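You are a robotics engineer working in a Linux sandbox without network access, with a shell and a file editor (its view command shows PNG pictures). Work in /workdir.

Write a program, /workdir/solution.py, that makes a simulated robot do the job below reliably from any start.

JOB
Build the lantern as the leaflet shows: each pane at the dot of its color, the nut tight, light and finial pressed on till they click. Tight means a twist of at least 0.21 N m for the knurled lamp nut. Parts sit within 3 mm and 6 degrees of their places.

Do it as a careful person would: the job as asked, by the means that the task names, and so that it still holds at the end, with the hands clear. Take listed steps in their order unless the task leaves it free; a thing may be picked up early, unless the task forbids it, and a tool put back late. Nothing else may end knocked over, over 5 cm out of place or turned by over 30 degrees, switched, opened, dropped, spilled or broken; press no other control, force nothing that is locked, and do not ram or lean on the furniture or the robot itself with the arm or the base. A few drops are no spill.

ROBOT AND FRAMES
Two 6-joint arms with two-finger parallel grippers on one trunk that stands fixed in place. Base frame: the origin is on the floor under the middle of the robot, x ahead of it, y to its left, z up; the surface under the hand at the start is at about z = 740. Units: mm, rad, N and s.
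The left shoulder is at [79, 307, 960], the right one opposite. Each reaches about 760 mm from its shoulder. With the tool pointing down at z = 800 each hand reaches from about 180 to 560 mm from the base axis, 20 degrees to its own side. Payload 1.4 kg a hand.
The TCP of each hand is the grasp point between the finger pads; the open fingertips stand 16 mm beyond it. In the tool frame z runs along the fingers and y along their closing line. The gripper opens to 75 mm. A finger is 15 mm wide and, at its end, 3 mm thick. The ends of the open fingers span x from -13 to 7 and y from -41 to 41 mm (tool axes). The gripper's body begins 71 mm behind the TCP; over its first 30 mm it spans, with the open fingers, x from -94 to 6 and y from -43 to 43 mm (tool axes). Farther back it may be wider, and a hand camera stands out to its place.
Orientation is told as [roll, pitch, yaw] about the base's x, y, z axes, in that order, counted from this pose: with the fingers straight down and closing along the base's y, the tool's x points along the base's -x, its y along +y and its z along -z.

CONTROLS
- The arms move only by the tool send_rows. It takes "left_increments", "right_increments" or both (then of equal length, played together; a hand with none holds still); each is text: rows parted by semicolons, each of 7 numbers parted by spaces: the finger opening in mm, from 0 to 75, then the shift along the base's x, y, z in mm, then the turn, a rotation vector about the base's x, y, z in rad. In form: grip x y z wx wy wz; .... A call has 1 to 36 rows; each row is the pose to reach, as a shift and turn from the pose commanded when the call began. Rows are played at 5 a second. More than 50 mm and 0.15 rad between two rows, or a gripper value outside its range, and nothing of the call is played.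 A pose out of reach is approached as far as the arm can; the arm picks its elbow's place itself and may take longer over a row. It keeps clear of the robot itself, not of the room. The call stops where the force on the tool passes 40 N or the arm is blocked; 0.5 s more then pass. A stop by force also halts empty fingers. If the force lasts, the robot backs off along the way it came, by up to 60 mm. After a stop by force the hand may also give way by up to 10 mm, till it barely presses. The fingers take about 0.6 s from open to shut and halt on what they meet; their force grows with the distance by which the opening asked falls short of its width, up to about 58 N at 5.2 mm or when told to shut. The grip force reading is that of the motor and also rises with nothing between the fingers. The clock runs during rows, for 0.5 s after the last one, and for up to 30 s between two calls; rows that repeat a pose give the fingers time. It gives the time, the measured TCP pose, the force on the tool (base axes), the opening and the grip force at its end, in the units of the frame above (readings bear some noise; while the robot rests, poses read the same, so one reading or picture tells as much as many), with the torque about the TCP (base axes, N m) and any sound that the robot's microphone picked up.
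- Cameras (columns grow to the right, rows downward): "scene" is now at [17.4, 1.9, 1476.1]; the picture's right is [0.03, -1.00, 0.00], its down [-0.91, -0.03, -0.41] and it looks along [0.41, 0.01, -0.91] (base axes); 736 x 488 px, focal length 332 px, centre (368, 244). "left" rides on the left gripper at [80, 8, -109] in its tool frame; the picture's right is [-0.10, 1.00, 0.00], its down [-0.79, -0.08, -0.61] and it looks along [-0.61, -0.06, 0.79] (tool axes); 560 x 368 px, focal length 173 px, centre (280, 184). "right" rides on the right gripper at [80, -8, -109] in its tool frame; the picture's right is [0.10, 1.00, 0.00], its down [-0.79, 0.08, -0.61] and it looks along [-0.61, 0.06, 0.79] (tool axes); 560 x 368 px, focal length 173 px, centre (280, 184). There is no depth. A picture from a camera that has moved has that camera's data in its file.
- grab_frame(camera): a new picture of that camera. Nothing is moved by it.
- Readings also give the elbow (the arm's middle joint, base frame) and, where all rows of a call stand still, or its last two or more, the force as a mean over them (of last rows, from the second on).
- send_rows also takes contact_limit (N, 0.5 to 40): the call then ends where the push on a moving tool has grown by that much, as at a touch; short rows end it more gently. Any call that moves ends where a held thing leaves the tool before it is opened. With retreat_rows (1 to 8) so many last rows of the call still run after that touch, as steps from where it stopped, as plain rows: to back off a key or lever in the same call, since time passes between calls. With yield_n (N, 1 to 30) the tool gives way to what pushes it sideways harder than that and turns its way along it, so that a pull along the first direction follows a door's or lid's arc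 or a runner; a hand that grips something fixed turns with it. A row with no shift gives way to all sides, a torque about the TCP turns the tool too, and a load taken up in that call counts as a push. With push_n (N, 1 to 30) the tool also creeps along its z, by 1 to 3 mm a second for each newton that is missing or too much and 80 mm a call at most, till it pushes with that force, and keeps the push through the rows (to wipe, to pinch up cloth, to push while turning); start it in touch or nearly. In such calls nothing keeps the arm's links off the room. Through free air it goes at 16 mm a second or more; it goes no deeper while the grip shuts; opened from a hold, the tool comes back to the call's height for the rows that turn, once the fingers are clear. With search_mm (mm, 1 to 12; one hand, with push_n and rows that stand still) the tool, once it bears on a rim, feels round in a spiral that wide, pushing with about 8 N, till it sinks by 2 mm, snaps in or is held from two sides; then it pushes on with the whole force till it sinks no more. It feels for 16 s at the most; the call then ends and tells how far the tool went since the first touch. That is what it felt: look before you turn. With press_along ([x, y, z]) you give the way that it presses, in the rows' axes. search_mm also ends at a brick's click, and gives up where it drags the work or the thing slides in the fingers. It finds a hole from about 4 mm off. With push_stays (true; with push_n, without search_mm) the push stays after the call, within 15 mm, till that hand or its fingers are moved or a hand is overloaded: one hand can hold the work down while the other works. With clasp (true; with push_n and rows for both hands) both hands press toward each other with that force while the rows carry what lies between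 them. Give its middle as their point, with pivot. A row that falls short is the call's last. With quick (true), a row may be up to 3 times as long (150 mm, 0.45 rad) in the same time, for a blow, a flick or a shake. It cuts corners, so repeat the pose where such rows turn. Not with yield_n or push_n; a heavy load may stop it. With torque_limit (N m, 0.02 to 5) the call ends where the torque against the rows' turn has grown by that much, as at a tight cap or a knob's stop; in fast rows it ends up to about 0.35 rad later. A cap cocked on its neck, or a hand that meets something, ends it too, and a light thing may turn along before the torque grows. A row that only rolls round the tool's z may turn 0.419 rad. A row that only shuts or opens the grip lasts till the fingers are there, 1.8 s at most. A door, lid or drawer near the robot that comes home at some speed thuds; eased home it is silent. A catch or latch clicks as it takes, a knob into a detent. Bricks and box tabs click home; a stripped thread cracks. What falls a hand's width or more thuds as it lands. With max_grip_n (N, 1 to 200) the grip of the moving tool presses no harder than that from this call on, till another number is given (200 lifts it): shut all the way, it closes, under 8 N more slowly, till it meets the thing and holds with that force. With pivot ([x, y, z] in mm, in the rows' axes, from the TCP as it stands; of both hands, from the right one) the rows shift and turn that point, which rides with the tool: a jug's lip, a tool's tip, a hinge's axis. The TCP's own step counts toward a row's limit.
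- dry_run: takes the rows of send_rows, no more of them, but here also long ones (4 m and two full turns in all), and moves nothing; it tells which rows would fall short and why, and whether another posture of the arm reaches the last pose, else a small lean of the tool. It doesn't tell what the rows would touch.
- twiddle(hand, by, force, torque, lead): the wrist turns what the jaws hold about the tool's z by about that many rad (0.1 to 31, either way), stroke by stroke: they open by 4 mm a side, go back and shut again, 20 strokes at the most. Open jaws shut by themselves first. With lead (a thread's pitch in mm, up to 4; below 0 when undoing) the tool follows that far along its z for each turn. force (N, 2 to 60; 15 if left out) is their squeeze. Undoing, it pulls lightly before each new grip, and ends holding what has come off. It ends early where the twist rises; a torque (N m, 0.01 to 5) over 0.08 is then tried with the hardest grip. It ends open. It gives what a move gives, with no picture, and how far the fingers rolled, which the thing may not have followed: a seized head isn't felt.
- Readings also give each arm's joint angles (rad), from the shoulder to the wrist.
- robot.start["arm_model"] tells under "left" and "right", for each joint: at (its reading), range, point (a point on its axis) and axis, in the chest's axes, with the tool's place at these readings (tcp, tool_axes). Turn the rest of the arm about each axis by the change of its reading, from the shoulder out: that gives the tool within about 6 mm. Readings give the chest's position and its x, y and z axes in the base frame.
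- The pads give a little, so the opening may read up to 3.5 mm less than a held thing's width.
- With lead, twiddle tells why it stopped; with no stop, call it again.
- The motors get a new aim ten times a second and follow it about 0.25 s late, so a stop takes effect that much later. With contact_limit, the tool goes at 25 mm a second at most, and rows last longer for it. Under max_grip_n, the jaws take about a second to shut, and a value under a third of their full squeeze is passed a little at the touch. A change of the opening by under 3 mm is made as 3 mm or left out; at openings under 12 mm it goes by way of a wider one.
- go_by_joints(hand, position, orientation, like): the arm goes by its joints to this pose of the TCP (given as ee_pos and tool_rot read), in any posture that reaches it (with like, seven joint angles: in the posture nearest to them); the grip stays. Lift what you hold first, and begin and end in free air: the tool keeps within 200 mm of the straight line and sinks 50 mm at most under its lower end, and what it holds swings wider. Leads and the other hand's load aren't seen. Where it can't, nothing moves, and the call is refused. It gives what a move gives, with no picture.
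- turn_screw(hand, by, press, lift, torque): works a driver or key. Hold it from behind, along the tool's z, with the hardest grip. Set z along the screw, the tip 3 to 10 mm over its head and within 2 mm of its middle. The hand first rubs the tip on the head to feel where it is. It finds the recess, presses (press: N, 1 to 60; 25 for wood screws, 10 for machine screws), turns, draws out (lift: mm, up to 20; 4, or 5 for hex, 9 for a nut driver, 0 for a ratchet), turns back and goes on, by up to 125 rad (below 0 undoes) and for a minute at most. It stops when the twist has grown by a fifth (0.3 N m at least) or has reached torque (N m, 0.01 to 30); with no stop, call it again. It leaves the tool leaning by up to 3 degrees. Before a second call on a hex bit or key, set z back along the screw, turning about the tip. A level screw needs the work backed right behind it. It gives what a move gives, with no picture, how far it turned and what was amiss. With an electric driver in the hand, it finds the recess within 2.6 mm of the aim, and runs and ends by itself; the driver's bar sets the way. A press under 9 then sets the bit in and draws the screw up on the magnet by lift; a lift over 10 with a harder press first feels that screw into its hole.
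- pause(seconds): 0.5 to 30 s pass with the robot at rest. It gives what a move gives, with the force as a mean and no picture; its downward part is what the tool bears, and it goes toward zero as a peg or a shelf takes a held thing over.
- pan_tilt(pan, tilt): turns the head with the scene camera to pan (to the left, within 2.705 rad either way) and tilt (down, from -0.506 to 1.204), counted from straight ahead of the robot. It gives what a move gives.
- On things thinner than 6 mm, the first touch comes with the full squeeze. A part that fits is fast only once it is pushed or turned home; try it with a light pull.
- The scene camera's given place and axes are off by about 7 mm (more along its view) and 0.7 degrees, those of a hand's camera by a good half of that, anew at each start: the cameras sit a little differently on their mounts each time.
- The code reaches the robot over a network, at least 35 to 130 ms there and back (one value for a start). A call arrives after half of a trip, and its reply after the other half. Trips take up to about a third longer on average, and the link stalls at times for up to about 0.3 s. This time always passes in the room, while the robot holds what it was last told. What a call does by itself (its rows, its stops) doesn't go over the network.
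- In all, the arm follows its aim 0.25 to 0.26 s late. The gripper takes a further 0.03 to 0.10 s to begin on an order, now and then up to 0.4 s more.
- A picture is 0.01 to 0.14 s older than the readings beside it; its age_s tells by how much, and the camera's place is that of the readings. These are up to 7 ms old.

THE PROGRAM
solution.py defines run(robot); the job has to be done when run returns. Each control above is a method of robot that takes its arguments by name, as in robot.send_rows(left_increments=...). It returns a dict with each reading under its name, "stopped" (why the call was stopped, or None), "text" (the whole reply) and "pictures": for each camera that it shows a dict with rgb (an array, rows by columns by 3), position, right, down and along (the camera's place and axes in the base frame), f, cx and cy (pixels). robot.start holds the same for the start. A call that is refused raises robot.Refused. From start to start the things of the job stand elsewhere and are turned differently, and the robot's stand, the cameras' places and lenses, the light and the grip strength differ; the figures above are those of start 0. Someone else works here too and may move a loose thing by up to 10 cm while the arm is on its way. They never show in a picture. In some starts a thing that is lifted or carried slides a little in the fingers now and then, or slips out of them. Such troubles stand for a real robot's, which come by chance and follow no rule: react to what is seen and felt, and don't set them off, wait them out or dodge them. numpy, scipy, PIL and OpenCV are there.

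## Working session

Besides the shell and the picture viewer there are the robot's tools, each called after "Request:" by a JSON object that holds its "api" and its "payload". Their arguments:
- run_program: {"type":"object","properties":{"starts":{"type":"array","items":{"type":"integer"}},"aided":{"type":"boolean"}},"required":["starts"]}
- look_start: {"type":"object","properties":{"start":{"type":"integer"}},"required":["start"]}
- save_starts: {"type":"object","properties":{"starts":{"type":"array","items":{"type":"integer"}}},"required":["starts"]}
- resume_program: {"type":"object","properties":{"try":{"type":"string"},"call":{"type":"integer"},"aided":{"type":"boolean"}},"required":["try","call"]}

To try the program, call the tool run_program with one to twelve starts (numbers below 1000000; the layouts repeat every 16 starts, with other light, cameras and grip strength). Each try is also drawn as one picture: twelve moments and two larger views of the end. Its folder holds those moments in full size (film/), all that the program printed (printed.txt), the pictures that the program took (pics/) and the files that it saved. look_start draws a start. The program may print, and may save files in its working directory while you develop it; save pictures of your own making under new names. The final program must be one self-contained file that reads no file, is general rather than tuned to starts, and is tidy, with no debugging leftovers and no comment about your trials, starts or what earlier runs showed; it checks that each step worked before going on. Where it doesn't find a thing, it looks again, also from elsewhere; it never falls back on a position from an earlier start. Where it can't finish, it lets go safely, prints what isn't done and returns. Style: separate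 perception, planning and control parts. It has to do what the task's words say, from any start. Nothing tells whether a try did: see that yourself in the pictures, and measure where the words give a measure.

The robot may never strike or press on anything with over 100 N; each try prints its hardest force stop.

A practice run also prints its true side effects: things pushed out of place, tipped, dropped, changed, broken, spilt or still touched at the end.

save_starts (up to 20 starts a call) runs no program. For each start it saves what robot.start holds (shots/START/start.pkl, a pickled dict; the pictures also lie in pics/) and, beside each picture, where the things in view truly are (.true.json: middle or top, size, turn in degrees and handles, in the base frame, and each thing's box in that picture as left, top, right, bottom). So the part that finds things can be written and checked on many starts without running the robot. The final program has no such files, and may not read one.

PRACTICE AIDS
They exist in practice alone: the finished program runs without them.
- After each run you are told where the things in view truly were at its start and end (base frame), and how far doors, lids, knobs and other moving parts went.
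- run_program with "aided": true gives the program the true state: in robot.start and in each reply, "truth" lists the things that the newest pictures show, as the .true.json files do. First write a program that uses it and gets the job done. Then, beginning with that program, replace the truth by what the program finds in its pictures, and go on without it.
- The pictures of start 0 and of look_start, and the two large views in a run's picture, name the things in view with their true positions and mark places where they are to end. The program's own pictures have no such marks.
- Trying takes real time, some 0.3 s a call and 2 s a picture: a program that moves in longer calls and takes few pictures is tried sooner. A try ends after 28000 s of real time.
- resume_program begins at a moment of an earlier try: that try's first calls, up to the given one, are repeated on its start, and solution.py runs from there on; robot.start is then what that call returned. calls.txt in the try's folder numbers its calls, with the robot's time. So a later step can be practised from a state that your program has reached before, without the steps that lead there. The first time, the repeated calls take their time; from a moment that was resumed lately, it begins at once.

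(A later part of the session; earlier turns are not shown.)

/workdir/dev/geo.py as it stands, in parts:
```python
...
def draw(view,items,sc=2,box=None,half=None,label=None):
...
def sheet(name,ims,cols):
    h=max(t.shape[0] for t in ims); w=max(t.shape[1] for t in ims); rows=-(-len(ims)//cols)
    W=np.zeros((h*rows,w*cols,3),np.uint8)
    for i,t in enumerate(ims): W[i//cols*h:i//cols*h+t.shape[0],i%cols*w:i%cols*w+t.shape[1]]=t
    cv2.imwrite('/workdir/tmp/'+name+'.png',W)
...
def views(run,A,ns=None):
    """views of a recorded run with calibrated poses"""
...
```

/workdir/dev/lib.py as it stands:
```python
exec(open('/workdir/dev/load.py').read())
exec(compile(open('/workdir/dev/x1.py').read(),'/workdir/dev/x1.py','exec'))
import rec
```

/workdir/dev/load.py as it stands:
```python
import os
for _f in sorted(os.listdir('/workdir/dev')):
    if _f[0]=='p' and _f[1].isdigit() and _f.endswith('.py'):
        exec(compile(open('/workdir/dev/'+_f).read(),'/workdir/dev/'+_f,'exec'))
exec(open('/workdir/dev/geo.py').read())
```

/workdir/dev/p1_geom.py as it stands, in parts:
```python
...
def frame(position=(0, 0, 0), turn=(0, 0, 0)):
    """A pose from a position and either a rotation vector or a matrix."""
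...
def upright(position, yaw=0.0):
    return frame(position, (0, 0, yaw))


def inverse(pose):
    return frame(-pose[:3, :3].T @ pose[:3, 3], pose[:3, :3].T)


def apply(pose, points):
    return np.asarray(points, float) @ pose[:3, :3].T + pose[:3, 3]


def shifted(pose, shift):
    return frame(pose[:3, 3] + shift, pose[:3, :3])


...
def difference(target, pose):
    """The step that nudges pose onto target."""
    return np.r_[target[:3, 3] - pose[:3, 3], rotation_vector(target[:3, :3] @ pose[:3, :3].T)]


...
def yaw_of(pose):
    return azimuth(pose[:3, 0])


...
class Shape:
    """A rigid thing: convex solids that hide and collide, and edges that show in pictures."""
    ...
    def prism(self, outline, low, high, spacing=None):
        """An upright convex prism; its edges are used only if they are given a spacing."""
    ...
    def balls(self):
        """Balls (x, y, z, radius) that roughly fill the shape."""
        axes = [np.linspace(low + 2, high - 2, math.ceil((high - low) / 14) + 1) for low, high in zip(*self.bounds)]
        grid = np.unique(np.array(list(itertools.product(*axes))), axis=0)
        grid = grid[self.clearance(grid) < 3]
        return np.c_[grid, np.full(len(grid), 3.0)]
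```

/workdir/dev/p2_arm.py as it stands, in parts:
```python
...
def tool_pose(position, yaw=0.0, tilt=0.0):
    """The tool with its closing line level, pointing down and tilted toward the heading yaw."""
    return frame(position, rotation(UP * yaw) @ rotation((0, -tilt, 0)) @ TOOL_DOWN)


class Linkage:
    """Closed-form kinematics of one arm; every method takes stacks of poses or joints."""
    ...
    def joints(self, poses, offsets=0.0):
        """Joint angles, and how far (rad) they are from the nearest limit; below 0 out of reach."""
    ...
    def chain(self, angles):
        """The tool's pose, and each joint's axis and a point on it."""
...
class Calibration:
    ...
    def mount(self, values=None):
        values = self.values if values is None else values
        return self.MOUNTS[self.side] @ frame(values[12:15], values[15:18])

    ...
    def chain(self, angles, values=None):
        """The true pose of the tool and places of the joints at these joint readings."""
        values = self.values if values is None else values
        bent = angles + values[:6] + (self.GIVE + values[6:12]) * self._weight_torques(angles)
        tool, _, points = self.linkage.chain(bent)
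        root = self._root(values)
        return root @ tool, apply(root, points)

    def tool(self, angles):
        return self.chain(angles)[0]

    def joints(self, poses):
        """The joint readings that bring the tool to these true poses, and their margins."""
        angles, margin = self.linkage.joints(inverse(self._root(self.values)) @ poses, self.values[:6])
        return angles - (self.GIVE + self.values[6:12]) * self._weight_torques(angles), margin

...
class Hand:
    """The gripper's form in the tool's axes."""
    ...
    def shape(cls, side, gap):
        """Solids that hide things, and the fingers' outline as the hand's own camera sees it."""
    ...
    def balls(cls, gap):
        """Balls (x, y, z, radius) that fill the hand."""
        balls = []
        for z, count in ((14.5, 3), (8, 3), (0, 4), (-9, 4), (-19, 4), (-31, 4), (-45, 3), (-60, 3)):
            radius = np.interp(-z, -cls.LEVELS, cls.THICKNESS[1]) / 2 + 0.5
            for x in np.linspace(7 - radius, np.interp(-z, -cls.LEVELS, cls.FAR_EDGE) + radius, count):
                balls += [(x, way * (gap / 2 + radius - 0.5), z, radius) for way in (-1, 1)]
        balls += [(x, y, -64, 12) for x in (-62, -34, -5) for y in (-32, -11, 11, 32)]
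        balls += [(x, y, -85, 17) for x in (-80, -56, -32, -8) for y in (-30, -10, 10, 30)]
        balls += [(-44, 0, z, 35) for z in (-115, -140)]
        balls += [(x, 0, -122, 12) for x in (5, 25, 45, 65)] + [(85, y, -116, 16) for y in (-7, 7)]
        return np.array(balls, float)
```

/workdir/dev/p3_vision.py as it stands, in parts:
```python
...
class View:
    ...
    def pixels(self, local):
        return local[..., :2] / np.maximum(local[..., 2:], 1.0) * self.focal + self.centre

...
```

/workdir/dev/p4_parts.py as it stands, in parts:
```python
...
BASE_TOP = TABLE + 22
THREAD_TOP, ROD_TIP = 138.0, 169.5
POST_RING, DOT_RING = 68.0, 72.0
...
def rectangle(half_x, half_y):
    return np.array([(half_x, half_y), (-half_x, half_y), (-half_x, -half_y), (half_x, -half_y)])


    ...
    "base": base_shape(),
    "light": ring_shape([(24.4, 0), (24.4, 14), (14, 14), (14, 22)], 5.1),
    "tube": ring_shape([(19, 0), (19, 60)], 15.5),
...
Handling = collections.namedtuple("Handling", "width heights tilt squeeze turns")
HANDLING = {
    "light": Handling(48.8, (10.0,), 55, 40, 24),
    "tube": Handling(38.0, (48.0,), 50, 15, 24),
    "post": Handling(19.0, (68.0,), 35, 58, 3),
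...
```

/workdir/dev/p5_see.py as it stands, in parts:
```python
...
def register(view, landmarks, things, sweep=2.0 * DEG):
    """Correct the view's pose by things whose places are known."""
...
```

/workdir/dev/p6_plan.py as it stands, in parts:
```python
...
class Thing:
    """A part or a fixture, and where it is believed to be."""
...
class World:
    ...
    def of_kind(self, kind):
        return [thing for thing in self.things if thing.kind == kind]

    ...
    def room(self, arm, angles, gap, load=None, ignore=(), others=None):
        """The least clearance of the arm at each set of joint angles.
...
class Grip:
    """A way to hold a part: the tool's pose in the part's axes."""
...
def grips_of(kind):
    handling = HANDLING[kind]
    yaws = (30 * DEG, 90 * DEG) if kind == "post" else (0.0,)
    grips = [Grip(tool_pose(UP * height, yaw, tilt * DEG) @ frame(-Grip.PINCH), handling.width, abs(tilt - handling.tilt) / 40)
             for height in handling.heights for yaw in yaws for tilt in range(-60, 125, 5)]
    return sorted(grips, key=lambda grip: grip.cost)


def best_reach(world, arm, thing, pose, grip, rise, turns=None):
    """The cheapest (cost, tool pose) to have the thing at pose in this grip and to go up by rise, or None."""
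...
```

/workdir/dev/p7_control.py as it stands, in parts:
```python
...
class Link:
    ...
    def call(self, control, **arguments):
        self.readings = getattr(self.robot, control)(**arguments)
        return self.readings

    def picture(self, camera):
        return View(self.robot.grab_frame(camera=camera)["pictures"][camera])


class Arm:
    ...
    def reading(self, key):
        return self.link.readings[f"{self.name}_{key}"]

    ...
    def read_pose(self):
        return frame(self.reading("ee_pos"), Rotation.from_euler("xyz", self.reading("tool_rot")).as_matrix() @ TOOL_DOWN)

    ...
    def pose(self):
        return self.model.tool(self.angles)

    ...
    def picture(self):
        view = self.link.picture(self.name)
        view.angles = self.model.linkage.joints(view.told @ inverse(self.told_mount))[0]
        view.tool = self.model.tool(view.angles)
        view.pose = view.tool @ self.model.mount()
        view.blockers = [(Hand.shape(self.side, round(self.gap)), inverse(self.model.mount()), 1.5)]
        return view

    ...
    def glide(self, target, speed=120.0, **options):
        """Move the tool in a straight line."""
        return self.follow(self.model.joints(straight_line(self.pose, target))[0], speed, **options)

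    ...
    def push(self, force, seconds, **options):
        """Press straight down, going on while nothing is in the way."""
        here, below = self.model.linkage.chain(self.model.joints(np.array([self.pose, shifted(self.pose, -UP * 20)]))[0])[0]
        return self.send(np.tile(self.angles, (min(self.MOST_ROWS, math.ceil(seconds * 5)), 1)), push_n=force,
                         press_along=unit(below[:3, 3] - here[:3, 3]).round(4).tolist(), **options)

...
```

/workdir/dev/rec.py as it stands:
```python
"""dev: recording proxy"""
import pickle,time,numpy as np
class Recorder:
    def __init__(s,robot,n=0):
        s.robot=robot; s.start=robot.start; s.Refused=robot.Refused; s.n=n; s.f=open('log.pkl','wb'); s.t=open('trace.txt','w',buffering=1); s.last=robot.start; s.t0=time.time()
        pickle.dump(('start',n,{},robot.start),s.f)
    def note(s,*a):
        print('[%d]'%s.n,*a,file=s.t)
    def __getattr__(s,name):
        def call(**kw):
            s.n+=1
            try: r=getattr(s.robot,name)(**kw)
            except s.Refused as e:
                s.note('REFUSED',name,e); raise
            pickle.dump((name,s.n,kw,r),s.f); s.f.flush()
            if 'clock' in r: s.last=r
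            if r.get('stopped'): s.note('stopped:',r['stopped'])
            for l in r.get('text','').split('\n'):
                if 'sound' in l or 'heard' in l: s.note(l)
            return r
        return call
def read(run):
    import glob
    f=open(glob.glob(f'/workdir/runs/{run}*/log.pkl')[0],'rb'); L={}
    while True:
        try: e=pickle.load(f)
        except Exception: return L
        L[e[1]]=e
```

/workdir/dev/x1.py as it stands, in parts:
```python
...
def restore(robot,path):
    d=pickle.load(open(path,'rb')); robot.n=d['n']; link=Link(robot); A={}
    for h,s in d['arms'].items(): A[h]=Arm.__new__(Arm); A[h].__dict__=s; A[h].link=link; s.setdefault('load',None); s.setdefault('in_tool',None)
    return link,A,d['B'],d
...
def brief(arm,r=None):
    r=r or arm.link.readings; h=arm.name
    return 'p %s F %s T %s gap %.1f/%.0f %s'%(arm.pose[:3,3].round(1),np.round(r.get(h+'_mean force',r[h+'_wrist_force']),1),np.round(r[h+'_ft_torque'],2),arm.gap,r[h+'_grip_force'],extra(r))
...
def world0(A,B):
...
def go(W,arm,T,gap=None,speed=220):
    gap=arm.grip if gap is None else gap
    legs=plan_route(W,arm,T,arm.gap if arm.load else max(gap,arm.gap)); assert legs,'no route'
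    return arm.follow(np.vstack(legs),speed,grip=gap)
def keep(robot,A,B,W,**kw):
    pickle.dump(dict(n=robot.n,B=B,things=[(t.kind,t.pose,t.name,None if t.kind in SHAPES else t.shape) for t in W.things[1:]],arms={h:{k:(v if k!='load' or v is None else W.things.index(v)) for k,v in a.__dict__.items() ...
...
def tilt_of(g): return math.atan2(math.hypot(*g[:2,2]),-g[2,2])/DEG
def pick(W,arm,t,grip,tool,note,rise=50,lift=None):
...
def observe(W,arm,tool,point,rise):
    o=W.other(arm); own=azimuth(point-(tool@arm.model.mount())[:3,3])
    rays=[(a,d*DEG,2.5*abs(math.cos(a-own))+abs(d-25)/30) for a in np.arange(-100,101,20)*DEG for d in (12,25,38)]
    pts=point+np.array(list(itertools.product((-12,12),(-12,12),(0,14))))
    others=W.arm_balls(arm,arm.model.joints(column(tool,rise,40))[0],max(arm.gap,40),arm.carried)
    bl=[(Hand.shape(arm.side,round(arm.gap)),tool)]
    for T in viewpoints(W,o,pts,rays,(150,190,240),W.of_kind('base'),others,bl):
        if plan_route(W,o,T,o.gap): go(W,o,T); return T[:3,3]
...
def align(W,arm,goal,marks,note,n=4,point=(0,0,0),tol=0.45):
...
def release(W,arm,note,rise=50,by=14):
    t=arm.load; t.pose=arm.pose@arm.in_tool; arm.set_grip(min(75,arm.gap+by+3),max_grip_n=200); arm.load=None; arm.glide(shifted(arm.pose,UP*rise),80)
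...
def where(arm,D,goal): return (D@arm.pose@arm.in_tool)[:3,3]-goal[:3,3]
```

Request:
{"api": "resume_program", "payload": {"try": "007_start0", "call": 46}}

```text
start 0: the program ran to its end; ended at 149 s after 36 calls; force stops 0; side effects: glow light is still touched; glow base is still touched; picture: runs/014_start0/film.png
truly, at the start (base frame, mm): diffuser tube middle [516.0, -374.0, 770.0], turned 14.0 degrees; lantern post middle [415.0, 251.0, 807.0], turned -75.0 degrees; lantern post middle [427.0, 204.0, 807.0], turned -75.0 degrees; lantern post middle [439.0, 158.0, 807.0], turned -75.0 degrees; lantern post middle [461.0, 263.0, 807.0], turned -75.0 degrees; lantern post middle [473.0, 217.0, 807.0], turned -75.0 degrees; lantern post middle [486.0, 170.0, 807.0], turned -75.0 degrees; red resin pane middle [437.0, -234.0, 793.0], turned 12.0 degrees; orange resin pane middle [416.0, -134.0, 793.0], turned 12.0 degrees; yellow resin pane middle [452.0, -300.0, 793.0], turned 12.0 degrees; green resin pane middle [430.0, -200.0, 793.0], turned 12.0 degrees; blue resin pane middle [445.0, -267.0, 793.0], turned 12.0 degrees; purple resin pane middle [423.0, -167.0, 793.0], turned 12.0 degrees; lantern roof middle [257.0, 257.0, 751.0], turned -31.0 degrees; roof cap middle [239.0, -102.0, 745.0], turned -145.0 degrees; resin bead middle [402.0, -376.0, 749.0], turned -157.0 degrees
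truly, at the end (base frame, mm): diffuser tube middle [516.0, -374.0, 770.0], turned 14.0 degrees; lantern post middle [415.0, 251.0, 807.0], turned -75.0 degrees; lantern post middle [427.0, 204.0, 807.0], turned -75.0 degrees; lantern post middle [439.0, 158.0, 807.0], turned -75.0 degrees; lantern post middle [461.0, 263.0, 807.0], turned -75.0 degrees; lantern post middle [473.0, 217.0, 807.0], turned -75.0 degrees; lantern post middle [486.0, 170.0, 807.0], turned -75.0 degrees; red resin pane middle [437.0, -234.0, 793.0], turned 12.0 degrees; orange resin pane middle [416.0, -134.0, 793.0], turned 12.0 degrees; yellow resin pane middle [452.0, -300.0, 793.0], turned 12.0 degrees; green resin pane middle [430.0, -200.0, 793.0], turned 12.0 degrees; blue resin pane middle [445.0, -267.0, 793.0], turned 12.0 degrees; purple resin pane middle [423.0, -167.0, 793.0], turned 12.0 degrees; lantern roof middle [257.0, 257.0, 751.0], turned -31.0 degrees; roof cap middle [239.0, -102.0, 745.0], turned -145.0 degrees; lantern light middle [367.0, 11.0, 783.0], turned -104.0 degrees
```

```bash
cd /workdir; cut -c1-350 runs/014*/trace.txt; tail -5 runs/014*/printed.txt
```

```text
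[48] located light 0.40 [136] [ 0.58  0.09 -0.19 -0.   -0.    0.  ]
[52] again 0.67 [111] [ 0.92 -0.49 -0.72 -0.   -0.   -0.  ] miss [-1.4 -0.9 -0.1]
[53] shut p [ 319.7 -192.   755.3] F [-2.4  0.3  3.6] T [-0.11 -0.06 -0.05] gap 49.0/35 
[55] in hand 0.67 [92] [-1.033  0.127  2.803 -0.002  0.022  0.002] p [ 317.9 -192.1  803.4] F [-0.1 -0.  -4.8] T [-0.05 -0.06 -0.01] gap 49.0/35 
[57] obs [ 448.516   27.655 1001.74 ]
[61]   seen [0.72 0.72] [0.56 0.5 ] [93, 82] dG [ 0.31  0.24 -0.34 -0.   -0.03 -0.  ] drift [-1.3  1.7  0.8]
[61] align [-1.07  3.14  1.1 ] [ 1.7 -0.7 -0. ]
[64]   seen [0.7  0.78] [0.58 0.54] [117, 91] dG [-0.39  0.06  0.2  -0.   -0.01  0.  ] drift [-1.5  1.2  0.6]
[64] align [ 0.32 -0.6  -0.46] [ 1.  -0.4 -0. ]
[67]   seen [0.72 0.75] [0.56 0.57] [117, 91] dG [ 0.15 -0.2  -0.17  0.    0.   -0.  ] drift [-1.6  1.5  0.8]
[67] align [-0.04 -0.51 -0.19] [-0.5  0.  -0. ]
[70]   seen [0.73 0.72] [0.51 0.51] [95, 91] dG [ 0.04  0.    0.12 -0.    0.01  0.  ] drift [-1.4  1.2  1. ]
[70] align [-0.8  -0.17  1.08] [-0.2  0.5  0. ]
[70] checkpoint
[71] push [  0.3   0.2 115.7] 135.2 p [355.3  -6.8 894.4] F [-0.5  0.3  3.2] T [-0.04  0.14 -0.01] gap 49.0/35 
[74] push [ 0.5  0.6 52.3] 139.9 p [355.6  -6.4 831.1] F [-0.4  0.8  3.2] T [-0.03  0.09 -0.03] gap 49.0/35 
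[77] push [ 1.3  1.9 20.4] 144.6 p [356.5  -5.2 799. ] F [-3.3 -2.4  6.1] T [ 0.23 -0.22  0.01] gap 49.0/35 
[80] push [2.3 2.9 9.2] 149.3 p [357.3  -4.3 787.6] F [-5.1 -4.5  7.6] T [ 0.47 -0.48  0.  ] gap 49.0/35 
```

```bash
cd /workdir; cat > tmp/t2.py <<'E'
import sys; sys.path.insert(0,'/workdir/dev')
from lib import *
ck=pickle.load(open('runs/014_start0/ck70.pkl','rb')); A=ck['arms']; B=ck['B']; G=A['right']['in_tool']
V=views('014',A); base=Thing('base',B); ims=[]
for a,b in ((69,70),(81,82)):
    v0,v1=V[a],V[b]; M=A['right']['model'].mount()
    for v in (v0,v1): print(register(v,[base],[base,Thing('light',v0.tool@G)]))
    P=v0.pose@inverse(M)@G
    for v in (v0,v1):
        b=inverse(v.pose); c=v.pixels(apply(b@P,(0,0,10))).astype(int)
        ims+=[draw(v,[(SHAPES['light'],b@P),(BASE,b@B)],6,c,(60,45))]
sheet('a',ims,2)
E
python3 tmp/t2.py
```

```text
0.7345262765884399
0.7234784364700317
0.48690640926361084
0.6024811267852783
```

View /workdir/tmp/a.png

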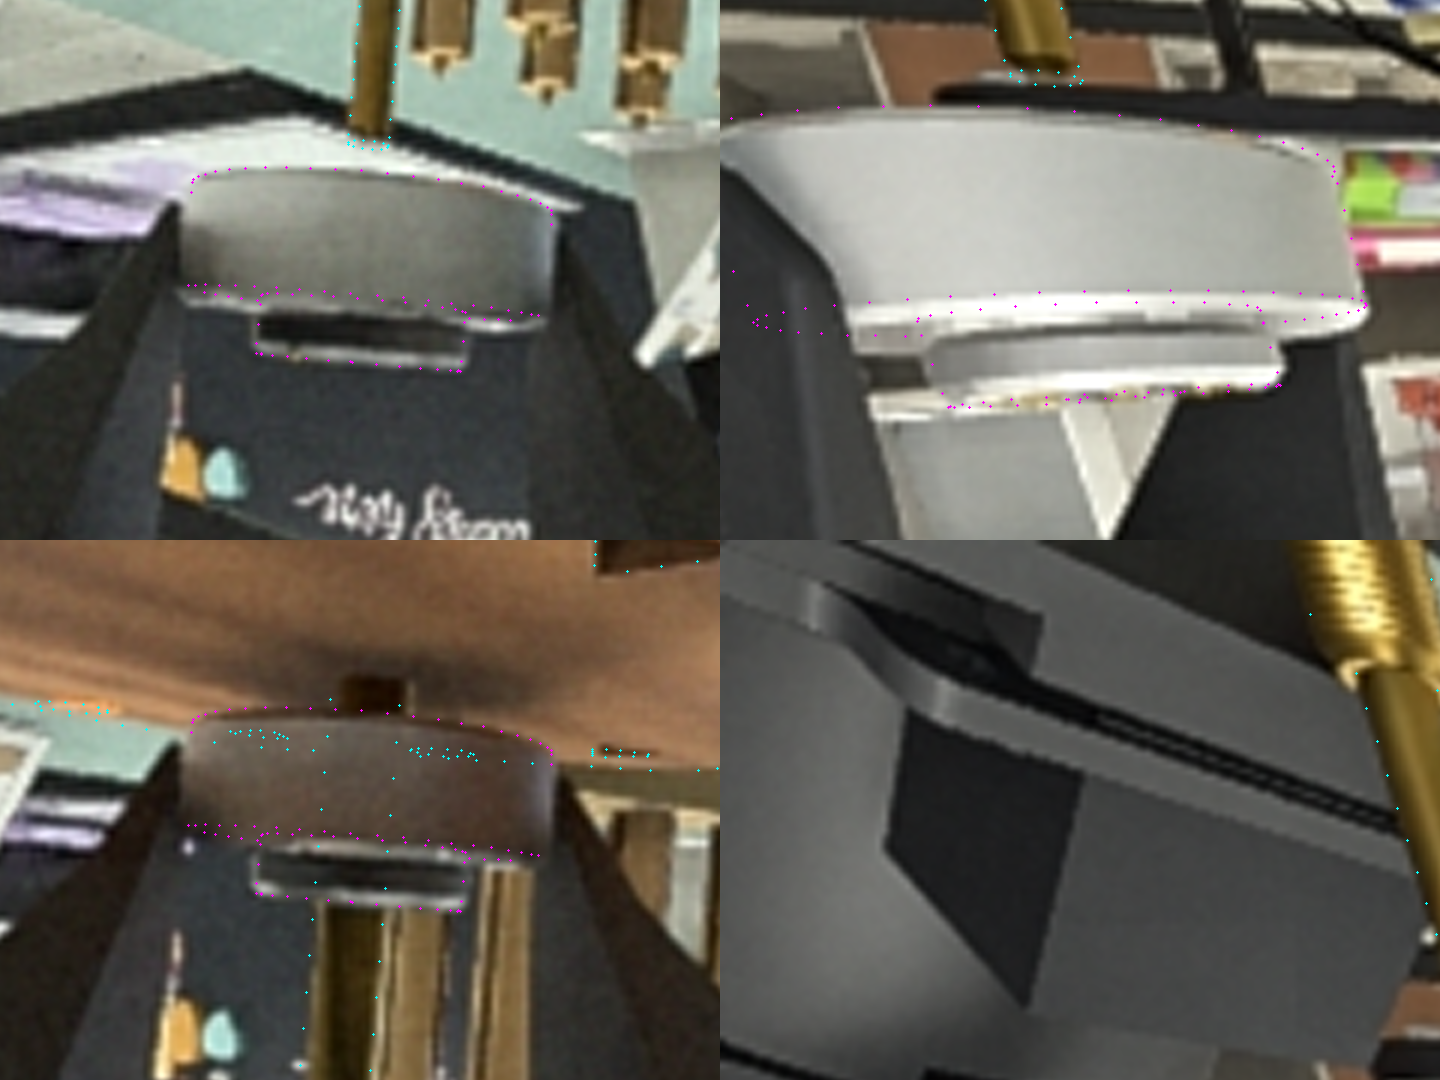

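```bash
cd /workdir; cat > tmp/t2.py <<'E'
import sys; sys.path.insert(0,'/workdir/dev')
from lib import *
ck=pickle.load(open('runs/014_start0/ck70.pkl','rb')); A=ck['arms']; B=ck['B']; G=A['right']['in_tool']
V=views('014',A); base=Thing('base',B); ims=[]
print(G)
H=Hand.shape(-1,49); hs=Shape().prism(rectangle(50.5,45)+(-43.5,0),-101,-71,2.5)
for a in (69,72,75,78,81):
    v0,v1=V[a],V[a+1]; M=A['right']['model'].mount()
    print([round(register(v,[base],[base,Thing('light',v0.tool@G)]),2) for v in (v0,v1)])
    T=inverse(B)@v0.pose@inverse(M); print(a,'tilt',tilt_of(T),tilt_of(v0.tool),'tcp',T[:3,3],'corner',apply(T,(-94,0,-71)),apply(T,(-94,0,-101)),'light',(T@G)[:3,3])
    if a>72: ims.append(draw(v1,[(hs,inverse(v1.pose)@B@T),(BASE,inverse(v1.pose)@B)],2,(200,0,560,300)))
sheet('a',ims,3)
E
python3 tmp/t2.py
```

```text
[[-0.156 -0.596 -0.788  7.312]
 [-0.965  0.261 -0.006  0.226]
 [ 0.209  0.759 -0.616 19.334]
 [ 0.     0.     0.     1.   ]]
[0.73, 0.72]
69 tilt 51.50552829077187 51.598379230824555 tcp [ -8.805  -7.309 194.277] corner [ -6.887  -5.066 312.041] [-23.65  -21.507 330.714] light [ -1.396   0.247 176.519]
[0.76, 0.53]
72 tilt 51.97143412157464 51.938845902497356 tcp [ -7.866  -7.186 133.141] corner [ -6.924  -5.311 250.923] [-23.891 -21.76  269.404] light [ -0.286   0.403 115.469]
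[0.73, 0.41]
75 tilt 51.900539381780916 51.91724486537725 tcp [-7.287 -7.528 69.309] corner [ -6.048  -5.751 187.09 ] [-22.937 -22.247 205.601] light [ 0.234  0.089 51.625]
[0.69, 0.49]
78 tilt 52.4751847010984 52.49704754527608 tcp [-7.497 -7.38  37.193] corner [ -7.291  -6.238 154.988] [-24.343 -22.831 173.262] light [ 0.178  0.331 19.616]
[0.49, 0.6]
81 tilt 53.18076098152297 53.18862564912157 tcp [-6.667 -4.763 24.776] corner [ -7.011  -5.132 142.576] [-24.046 -22.06  160.555] light [1.043 3.219 7.336]
```

View /workdir/tmp/a.png

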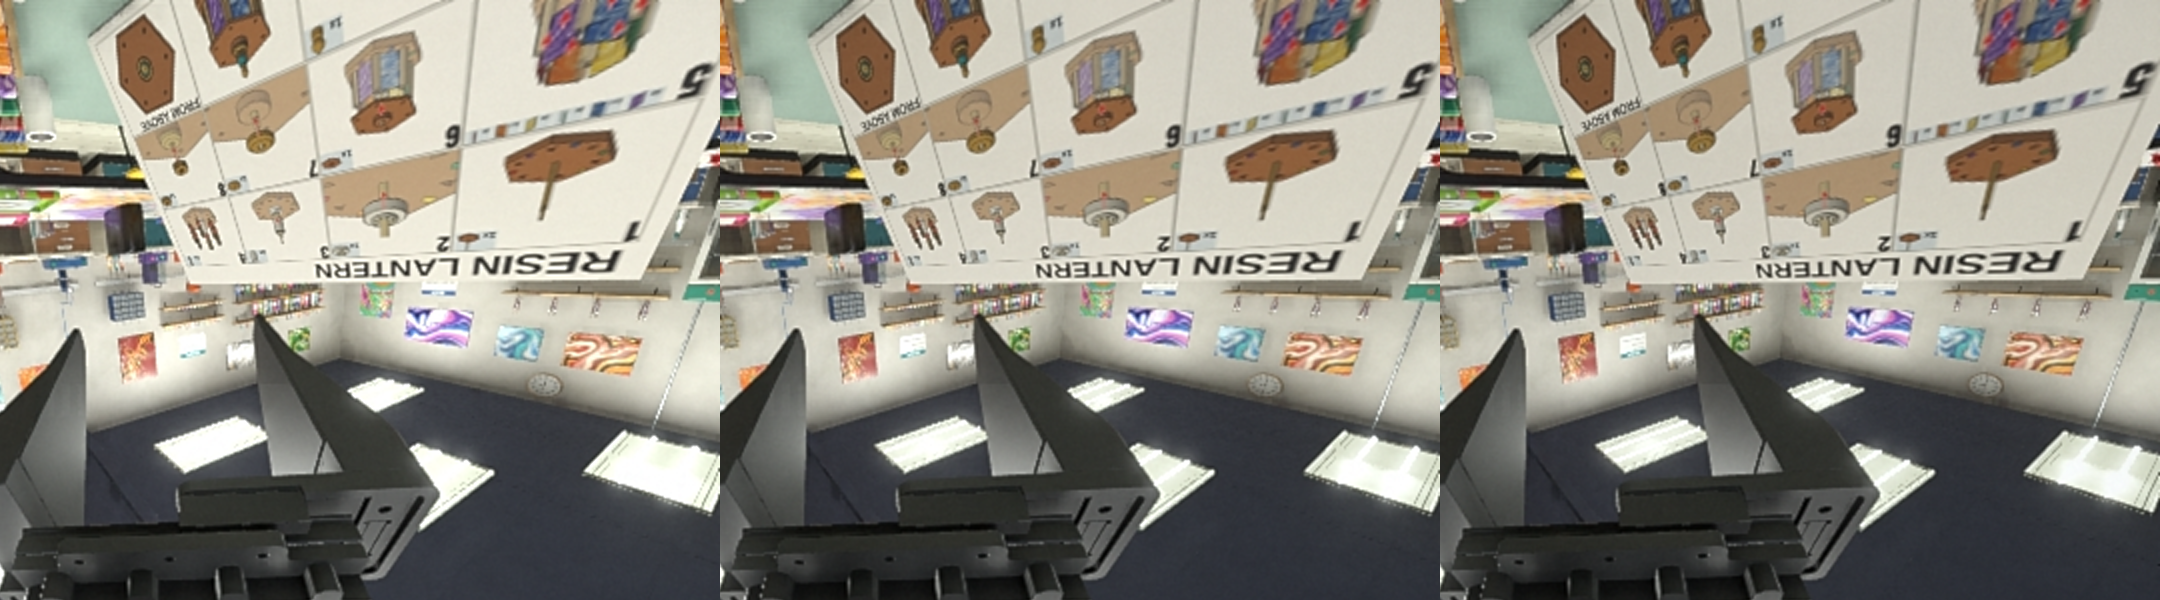

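```bash
cd /workdir; python3 - <<'E'
s=open('dev/p2_arm.py').read()
s=s.replace('''        balls += [(x, 0, -122, 12) for x in (5, 25, 45, 65)] + [(85, y, -116, 16) for y in (-7, 7)]''','''        balls += [(x, y, z, 6) for x, z in ((-70, -59), (-88, -77)) for y in (-36, -20, -7, 0, 7, 20, 36)]
        balls += [(x, 0, -122, 12) for x in (5, 25, 45, 65)] + [(84, y, -116, 14) for y in (-9, 9)]''')
open('dev/p2_arm.py','w').write(s)
s=open('dev/p4_parts.py').read()
s=s.replace('Handling(48.8, (10.0,), 55, 40, 24)','Handling(49.0, (16.0,), 55, 58, 24)').replace('Handling(38.0, (48.0,), 50, 15, 24)','Handling(38.0, (50.0,), 60, 15, 24)')
s=s.replace('[(24.4, 0), (24.4, 14), (14, 14), (14, 22)]','[(24.6, 0), (24.6, 15.5), (14, 15.5), (14, 22)]').replace('138.0, 169.5','138.0, 168.5')
open('dev/p4_parts.py','w').write(s)
E
cat > solution.py <<'E'
import sys; sys.path.insert(0,'/workdir/dev')
from lib import *
def run(robot):
    robot=rec.Recorder(robot); note=robot.note
    link,A,B,_=restore(robot,'/workdir/runs/007_start0/ck46.pkl'); L,R=A['left'],A['right']; W=world0(A,B); base=W.of_kind('base')
    t=W.of_kind('light')[0]; g=grips_of('light')[0]; note(best_reach(W,R,t,B,g,190) is None)
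    tool=best_reach(W,R,t,t.pose,g,50)[1]; pick(W,R,t,g,tool,note)
    tool=tool_pose(B[:3,3]+UP*16,45*DEG,55*DEG)@frame(-Grip.PINCH); go(W,R,shifted(tool,UP*200))
    note('obs',observe(W,R,shifted(tool,UP*175),B[:3,3]+UP*165,20))
    goal=upright(B[:3,3],yaw_of(tool@R.in_tool)); R.glide(shifted(tool,UP*182),60); D=align(W,R,shifted(goal,UP*175),base,note,tol=0.7)
    for k in range(3):
        R.push(6,5); note('push',where(R,D,goal).round(1),link.readings['clock'],brief(R))
    R.picture(); keep(robot,A,B,W,D=D,goal=goal)
    for f in (6,10,15,20,28):
        R.push(f,3); note('push',f,where(R,D,goal).round(1),link.readings['clock'],brief(R)); R.picture()
    release(W,R,note,30); R.picture(); t.pose=goal; R.glide(shifted(R.pose,UP*150))
    keep(robot,A,B,W)
E
```

```text
(no output)
```

Request:
{"api": "resume_program", "payload": {"try": "007_start0", "call": 46}}

```text
start 0: the program ran to its end; ended at 169 s after 42 calls; force stops 1, the hardest at 42 N; side effects: none; picture: runs/015_start0/film.png
truly, at the start (base frame, mm): diffuser tube middle [516.0, -374.0, 770.0], turned 14.0 degrees; lantern post middle [415.0, 251.0, 807.0], turned -75.0 degrees; lantern post middle [427.0, 204.0, 807.0], turned -75.0 degrees; lantern post middle [439.0, 158.0, 807.0], turned -75.0 degrees; lantern post middle [461.0, 263.0, 807.0], turned -75.0 degrees; lantern post middle [473.0, 217.0, 807.0], turned -75.0 degrees; lantern post middle [486.0, 170.0, 807.0], turned -75.0 degrees; red resin pane middle [437.0, -234.0, 793.0], turned 12.0 degrees; orange resin pane middle [416.0, -134.0, 793.0], turned 12.0 degrees; yellow resin pane middle [452.0, -300.0, 793.0], turned 12.0 degrees; green resin pane middle [430.0, -200.0, 793.0],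 turned 12.0 degrees; blue resin pane middle [445.0, -267.0, 793.0], turned 12.0 degrees; purple resin pane middle [423.0, -167.0, 793.0], turned 12.0 degrees; lantern roof middle [257.0, 257.0, 751.0], turned -31.0 degrees; roof cap middle [239.0, -102.0, 745.0], turned -145.0 degrees; resin bead middle [402.0, -376.0, 749.0], turned -157.0 degrees
truly, at the end (base frame, mm): diffuser tube middle [516.0, -374.0, 770.0], turned 14.0 degrees; lantern post middle [415.0, 251.0, 807.0], turned -75.0 degrees; lantern post middle [427.0, 204.0, 807.0], turned -75.0 degrees; lantern post middle [439.0, 158.0, 807.0], turned -75.0 degrees; lantern post middle [461.0, 263.0, 807.0], turned -75.0 degrees; lantern post middle [473.0, 217.0, 807.0], turned -75.0 degrees; lantern post middle [486.0, 170.0, 807.0], turned -75.0 degrees; red resin pane middle [437.0, -234.0, 793.0], turned 12.0 degrees; orange resin pane middle [416.0, -134.0, 793.0], turned 12.0 degrees; yellow resin pane middle [452.0, -300.0, 793.0], turned 12.0 degrees; green resin pane middle [430.0, -200.0, 793.0], turned 12.0 degrees; blue resin pane middle [445.0, -267.0, 793.0], turned 12.0 degrees; purple resin pane middle [423.0, -167.0, 793.0], turned 12.0 degrees; lantern roof middle [257.0, 257.0, 751.0], turned -31.0 degrees; roof cap middle [239.0, -102.0, 745.0], turned -145.0 degrees; resin bead middle [402.0, -376.0, 749.0], turned -157.0 degrees
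```

```bash
cd /workdir; cut -c1-350 runs/015*/trace.txt; tail -5 runs/015*/printed.txt
```

```text
[46] False
[48] located light 0.51 [136] [ 0.98 -0.3  -0.8   0.    0.    0.  ]
[52] again 0.73 [113] [ 0.14 -0.84  0.   -0.   -0.    0.  ] miss [-0.2 -0.   1.1]
[53] shut p [ 318.9 -191.3  759.1] F [ 0.1 -0.6  0.9] T [-0.01  0.07  0.01] gap 48.7/58 
[55] in hand 0.70 [120] [ 0.548 -0.191  0.004  0.003  0.005 -0.004] p [ 319.2 -192.1  808. ] F [-0.3  0.9 -4.8] T [-0.05 -0.13 -0.01] gap 48.7/58 
[57] obs [ 434.401   56.073 1001.74 ]
[61]   seen [0.72 0.59] [0.69 0.65] [98, 79] dG [-0.89 -0.01  1.53 -0.   -0.    0.  ] drift [-0.2  0.6  0.3]
[61] align [1.06 3.1  0.48] [ 0.6  0.3 -0. ]
[64]   seen [0.72 0.59] [0.66 0.18] [101, 76] dG [-0.66 -0.05  1.03  0.    0.   -0.  ] drift [-0.8  1.5  0.4]
[64] align [0.49 1.36 0.81] [-0.2 -0.3 -0. ]
[67]   seen [0.72 0.76] [0.66 0.31] [97, 80] dG [-0.06 -0.07  0.18  0.   -0.   -0.  ] drift [-0.8  1.   0.5]
[67] align [ 0.92 -0.59 -0.76] [-0.3 -0.3 -0. ]
[70]   seen [0.73 0.67] [0.69 0.2 ] [118, 75] dG [ 0.06  0.06 -0.15 -0.    0.    0.  ] drift [-1.   1.5  0.6]
[70] align [-0.98  0.61  1.12] [ 0.1 -0.  -0. ]
[71] push [ 0.1  0.2 99.5] 135.8 p [355.2  -6.2 881.9] F [-0.4  0.2  3.3] T [-0.06  0.14 -0.02] gap 48.7/58 
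[72] push [ 0.4  0.8 21.1] 141.3 p [355.5  -5.7 803.5] F [0.1 0.5 3.4] T [-0.07  0.05 -0.06] gap 48.7/58 
[73] heard: snap
[73] push [1.3 1.8 2.1] 146.9 p [356.3  -4.8 784.4] F [-4.2 -3.8  6.8] T [ 0.09 -0.14  0.03] gap 48.7/58 heard: snap
[74] checkpoint
[75] push 6 [1.6 1.8 1. ] 150.5 p [356.6  -4.8 783.2] F [-5.2 -4.4  5.9] T [0.   0.02 0.04] gap 48.7/58 
[77] push 10 [ 7.4  7.4 -0.4] 154.2 p [361.8   0.2 781.4] F [-8.9 -8.2 12.8] T [-0.03 -0.05 -0.01] gap 48.7/58 
[79] push 15 [13.1 13.2 -1.3] 157.8 p [366.8   5.3 780. ] F [-10.9 -10.5  17.6] T [-0.05 -0.02 -0.02] gap 48.7/58 
[81] push 20 [15.3 14.7 -1.8] 161.4 p [368.8   6.6 779.2] F [-12.7 -12.3  22.3] T [-0.04 -0.1  -0.06] gap 48.7/58 
[83] stopped: stopped in row 5 (right hand): the force on the tool passed its limit at 42 N (the readings are from after the stop); the commanded pose is now the measured one
[83] push 28 [21.4 21.7 -0. ] 163.1 p [374.2  12.7 780.4] F [-12.5 -12.1  23.7] T [-1.28  1.18 -0.12] gap 48.7/58 stops so far: 1, the hardest at 42 N | stopped in row 5 (right hand): the force on the tool passed its limit at 42 N (the readings are from after the stop); the commanded pose is now the measured one
[88] checkpoint
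```

```bash
cd /workdir; cat > tmp/t2.py <<'E'
import sys; sys.path.insert(0,'/workdir/dev')
from lib import *
ck=pickle.load(open('runs/015_start0/ck74.pkl','rb')); A=ck['arms']; B=ck['B']; G=A['right']['in_tool']
V=views('015',A); ims=[]
for a in (74,78,82,87):
    v=V[a]; ims.append(draw(v,[(BASE,inverse(v.pose)@B),(SHAPES['post rack'],inverse(v.pose)@upright((448.2,200.2,739.5),-75.9*DEG))],2,(60,40,500,260),label=a))
sheet('a',ims,2)
E
python3 tmp/t2.py
```

```text
(no output)
```

View /workdir/tmp/a.png

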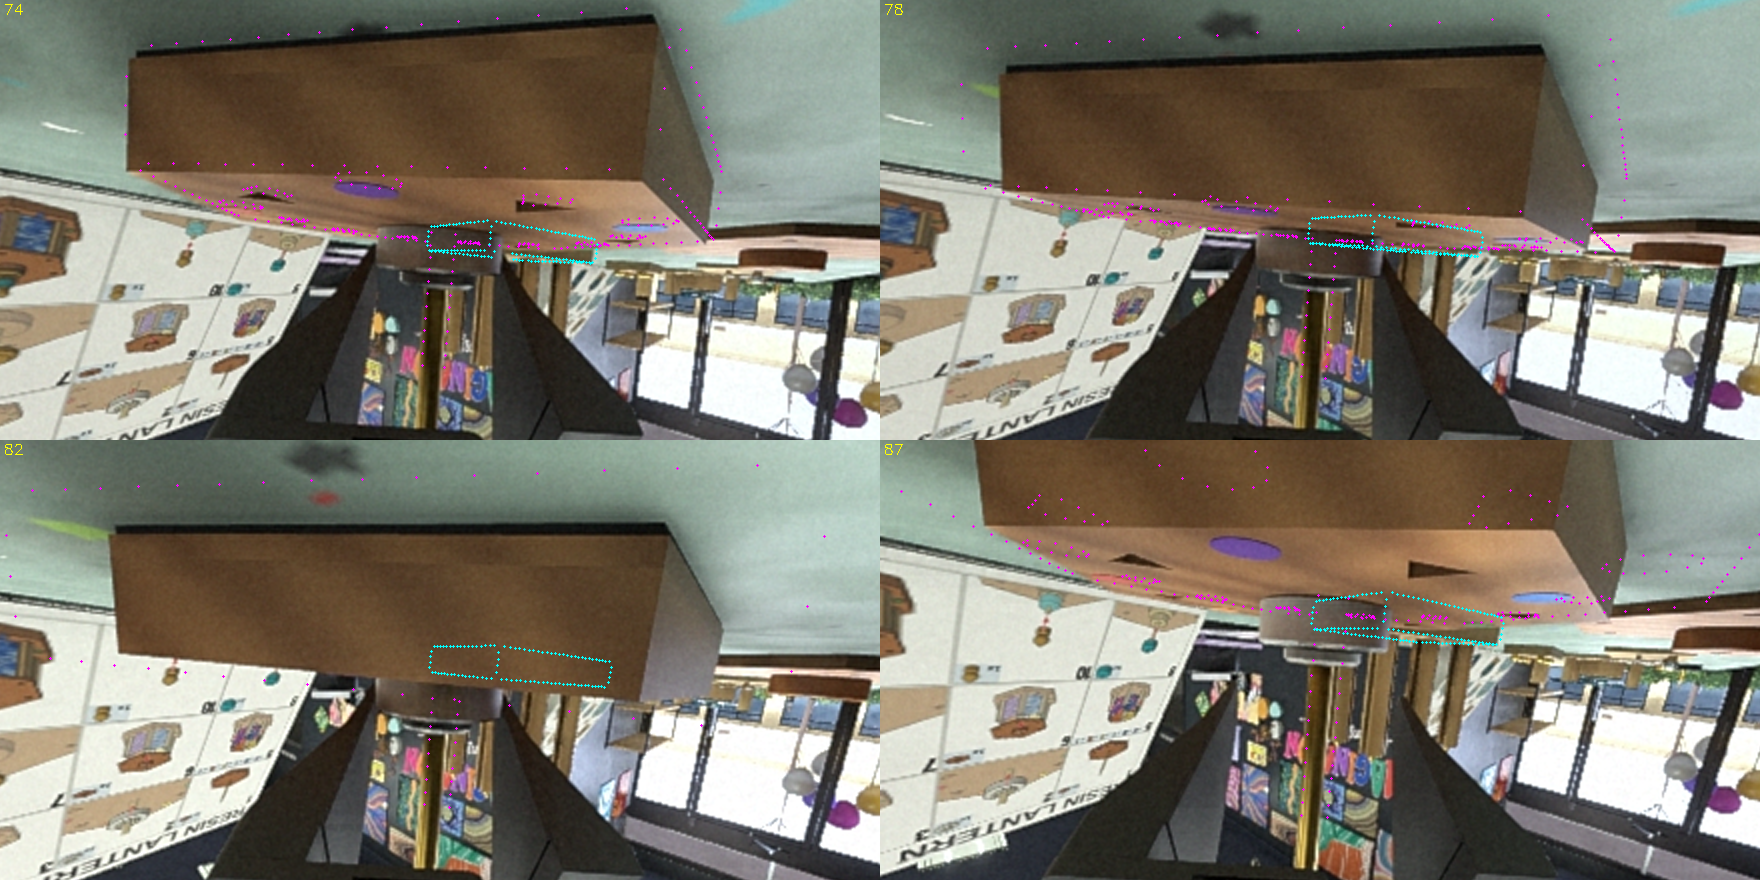

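```bash
cd /workdir; cat > solution.py <<'E'
import sys; sys.path.insert(0,'/workdir/dev')
from lib import *
def run(robot):
    robot=rec.Recorder(robot); note=robot.note
    link,A,B,_=restore(robot,'/workdir/runs/007_start0/ck46.pkl'); L,R=A['left'],A['right']; W=world0(A,B)
    out=[]; rng=np.random.default_rng(0)
    for h,t in ((0,30),(70,35),(90,5)):
        T=tool_pose((320,-290,756.5),h*DEG,t*DEG); go(W,R,shifted(T,UP*35),12); R.glide(shifted(T,UP*8),60); R.glide(shifted(T,UP*1),20)
        lk=R.model.linkage; q0=R.angles; P0=lk.chain(q0)[0]; cmd=q0.copy(); seq=[]
        for d in [(0,0,0),(0,0,-3),(0,0,-6),(0,0,-9),(0,0,-12),(-3,0,-12),(-6,0,-12),(-6,3,-12),(-6,-3,-12),(0,-3,-12),(0,0,-6),(0,0,0),(0,0,4)]:
            q=lk.joints(shifted(P0,d))[0]
            a,b=lk.chain(cmd)[0],lk.chain(q)[0]; s=' '.join('%.4f'%x for x in (12,*difference(b,a))); link.call('send_rows',right_increments=';'.join([s]*4)); cmd=q
            seq.append((cmd,R.angles,R.reading('mean force'),R.reading('ft_torque'))); note(d,(R.read_pose[:3,3]-P0[:3,3]).round(1),seq[-1][2:])
        out.append(seq); R.glide(shifted(T,UP*35),60)
    pickle.dump(out,open('k.pkl','wb'))
E
```

```text
(no output)
```

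Request:
{"api": "resume_program", "payload": {"try": "007_start0", "call": 46}}

```text
start 0: the program crashed; ended at 108 s after 7 calls; force stops 1, the hardest at 47 N; side effects: none; picture: runs/016_start0/film.png
truly, at the start (base frame, mm): diffuser tube middle [516.0, -374.0, 770.0], turned 14.0 degrees; lantern post middle [415.0, 251.0, 807.0], turned -75.0 degrees; lantern post middle [427.0, 204.0, 807.0], turned -75.0 degrees; lantern post middle [439.0, 158.0, 807.0], turned -75.0 degrees; lantern post middle [461.0, 263.0, 807.0], turned -75.0 degrees; lantern post middle [473.0, 217.0, 807.0], turned -75.0 degrees; lantern post middle [486.0, 170.0, 807.0], turned -75.0 degrees; red resin pane middle [437.0, -234.0, 793.0], turned 12.0 degrees; orange resin pane middle [416.0, -134.0, 793.0], turned 12.0 degrees; yellow resin pane middle [452.0, -300.0, 793.0], turned 12.0 degrees; green resin pane middle [430.0, -200.0, 793.0], turned 12.0 degrees; blue resin pane middle [445.0, -267.0, 793.0], turned 12.0 degrees; purple resin pane middle [423.0, -167.0, 793.0], turned 12.0 degrees; lantern roof middle [257.0, 257.0, 751.0], turned -31.0 degrees; roof cap middle [239.0, -102.0, 745.0], turned -145.0 degrees; resin bead middle [402.0, -376.0, 749.0], turned -157.0 degrees
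truly, at the end (base frame, mm): diffuser tube middle [516.0, -374.0, 770.0], turned 14.0 degrees; lantern post middle [415.0, 251.0, 807.0], turned -75.0 degrees; lantern post middle [427.0, 204.0, 807.0], turned -75.0 degrees; lantern post middle [439.0, 158.0, 807.0], turned -75.0 degrees; lantern post middle [461.0, 263.0, 807.0], turned -75.0 degrees; lantern post middle [473.0, 217.0, 807.0], turned -75.0 degrees; lantern post middle [486.0, 170.0, 807.0], turned -75.0 degrees; red resin pane middle [437.0, -234.0, 793.0], turned 12.0 degrees; orange resin pane middle [416.0, -134.0, 793.0], turned 12.0 degrees; yellow resin pane middle [452.0, -300.0, 793.0], turned 12.0 degrees; green resin pane middle [430.0, -200.0, 793.0], turned 12.0 degrees; blue resin pane middle [445.0, -267.0, 793.0], turned 12.0 degrees; purple resin pane middle [423.0, -167.0, 793.0], turned 12.0 degrees; lantern roof middle [257.0, 257.0, 751.0], turned -31.0 degrees; roof cap middle [239.0, -102.0, 745.0], turned -145.0 degrees; resin bead middle [402.0, -376.0, 749.0], turned -157.0 degrees
Traceback (most recent call last):
  File "solution.py", line 13, in run
    seq.append((cmd,R.angles,R.reading('mean force'),R.reading('ft_torque'))); note(d,(R.read_pose[:3,3]-P0[:3,3]).round(1),seq[-1][2:])
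                             ~~~~~~~~~^^^^^^^^^^^^^^
  File "/workdir/dev/p7_control.py", line 35, in reading
    return self.link.readings[f"{self.name}_{key}"]
           ~~~~~~~~~~~~~~~~~~^^^^^^^^^^^^^^^^^^^^^^
KeyError: 'right_mean force'
```

```bash
cd /workdir; cut -c1-150 runs/016*/trace.txt | head -27; python3 - <<'E'
import sys; sys.path.insert(0,'/workdir/dev')
from lib import *
out=pickle.load(open('runs/016_start0/k.pkl','rb')); lk=Linkage(-1,(0.2,0.2,960.1)); X=[];Y=[]
for seq in out:
    x=[];y=[]
    for c,q,F,T in seq:
        P,ax,pt=lk.chain(q); tau=(np.cross(ax,P[:3,3]-pt)*1e-3)@np.array(F)+ax@np.array(T); x.append(q-c); y.append(tau)
    x=np.array(x);y=np.array(y); X.append(x-x.mean(0)); Y.append(y-y.mean(0))
    print('K',(X[-1]*Y[-1]).sum(0)/(X[-1]**2).sum(0),'range',np.ptp(y,axis=0))
X=np.vstack(X);Y=np.vstack(Y); K=(X*Y).sum(0)/(X**2).sum(0); print(K,(Y*Y).sum(0)/(X*Y).sum(0),(Y-X*K).std(0))
E
```

```text
[50] (0, 0, 0) [-0.1  0.1  0. ] ([-0.2, -1.12, 4.11], [0.02, 0.1, 0.07])
[51] (0, 0, -3) [-0.9 -1.  -2.4] ([-7.06, -0.38, 23.17], [0.03, 0.03, 0.03])
[52] (0, 0, -6) [-2.8 -0.4 -4.8] ([-10.61, -1.07, 32.8], [0.03, -0.06, 0.0])
[53] stopped: stopped in row 2 (right hand): the force on the tool passed its limit at 47 N (the readings are from after the stop); the commanded poseTraceback (most recent call last):
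  File "<stdin>", line 3, in <module>
FileNotFoundError: [Errno 2] No such file or directory: 'runs/016_start0/k.pkl'
```

```bash
cd /workdir; cat > solution.py <<'E'
import sys; sys.path.insert(0,'/workdir/dev')
from lib import *
def run(robot):
    robot=rec.Recorder(robot); note=robot.note
    link,A,B,_=restore(robot,'/workdir/runs/007_start0/ck46.pkl'); L,R=A['left'],A['right']; W=world0(A,B)
    out=[]
    for p,h,t in (((350,130),50,35),((350,130),110,35),((350,130),50,50),((480,-50),30,25),((480,-50),90,40),((320,-290),60,10)):
        T=tool_pose((*p,0),h*DEG,t*DEG); b=Hand.balls(12); T=shifted(T,UP*(739.5-(apply(T,b[:,:3])[:,2]-b[:,3]).min()))
        q,m=R.model.joints(shifted(T,UP*6))
        if m<0.1 or W.room(R,q,12)[0]<4: note('skip',p,h,t); continue
        go(W,R,shifted(T,UP*35),12); R.glide(shifted(T,UP*8),60); R.glide(shifted(T,UP*2),20)
        lk=R.model.linkage; q0=R.angles; P0=lk.chain(q0)[0]; cmd=q0.copy(); seq=[]
        def to(d):
            nonlocal cmd
            q=lk.joints(shifted(P0,d))[0]
            a,b=lk.chain(cmd)[0],lk.chain(q)[0]; s=' '.join('%.4f'%x for x in (12,*difference(b,a))); link.call('send_rows',right_increments=';'.join([s]*4)); cmd=q
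            seq.append((cmd,R.angles,R.reading('mean force'),R.reading('ft_torque'),d)); note(d,(R.read_pose[:3,3]-P0[:3,3]).round(1),seq[-1][2:4])
            return seq[-1][2][2]
        z=0
        while to((0,0,z))<15 and z>-20: z-=1.5
        for d in [(-1.5,0),(-3,0),(-3,-1.5),(-3,-3),(-1.5,-3),(0,-3),(0,-1.5),(0,0)]: to((*d,z))
        out.append(seq); R.glide(shifted(T,UP*35),60); pickle.dump(out,open('k.pkl','wb'))
E
```

```text
(no output)
```

Request:
{"api": "resume_program", "payload": {"try": "007_start0", "call": 46}}

```text
start 0: the program ran to its end; ended at 251 s after 97 calls; force stops 0; side effects: none; picture: runs/017_start0/film.png
truly, at the start (base frame, mm): diffuser tube middle [516.0, -374.0, 770.0], turned 14.0 degrees; lantern post middle [415.0, 251.0, 807.0], turned -75.0 degrees; lantern post middle [427.0, 204.0, 807.0], turned -75.0 degrees; lantern post middle [439.0, 158.0, 807.0], turned -75.0 degrees; lantern post middle [461.0, 263.0, 807.0], turned -75.0 degrees; lantern post middle [473.0, 217.0, 807.0], turned -75.0 degrees; lantern post middle [486.0, 170.0, 807.0], turned -75.0 degrees; red resin pane middle [437.0, -234.0, 793.0], turned 12.0 degrees; orange resin pane middle [416.0, -134.0, 793.0], turned 12.0 degrees; yellow resin pane middle [452.0, -300.0, 793.0], turned 12.0 degrees; green resin pane middle [430.0, -200.0, 793.0], turned 12.0 degrees; blue resin pane middle [445.0, -267.0, 793.0], turned 12.0 degrees; purple resin pane middle [423.0, -167.0, 793.0], turned 12.0 degrees; lantern roof middle [257.0, 257.0, 751.0], turned -31.0 degrees; roof cap middle [239.0, -102.0, 745.0], turned -145.0 degrees; resin bead middle [402.0, -376.0, 749.0], turned -157.0 degrees
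truly, at the end (base frame, mm): diffuser tube middle [516.0, -374.0, 770.0], turned 14.0 degrees; lantern post middle [415.0, 251.0, 807.0], turned -75.0 degrees; lantern post middle [427.0, 204.0, 807.0], turned -75.0 degrees; lantern post middle [439.0, 158.0, 807.0], turned -75.0 degrees; lantern post middle [461.0, 263.0, 807.0], turned -75.0 degrees; lantern post middle [473.0, 217.0, 807.0], turned -75.0 degrees; lantern post middle [486.0, 170.0, 807.0], turned -75.0 degrees; red resin pane middle [437.0, -234.0, 793.0], turned 12.0 degrees; orange resin pane middle [416.0, -134.0, 793.0], turned 12.0 degrees; yellow resin pane middle [452.0, -300.0, 793.0], turned 12.0 degrees; green resin pane middle [430.0, -200.0, 793.0], turned 12.0 degrees; blue resin pane middle [445.0, -267.0, 793.0], turned 12.0 degrees; purple resin pane middle [423.0, -167.0, 793.0], turned 12.0 degrees; lantern roof middle [257.0, 257.0, 751.0], turned -31.0 degrees; roof cap middle [239.0, -102.0, 745.0], turned -145.0 degrees; resin bead middle [402.0, -376.0, 749.0], turned -157.0 degrees
```

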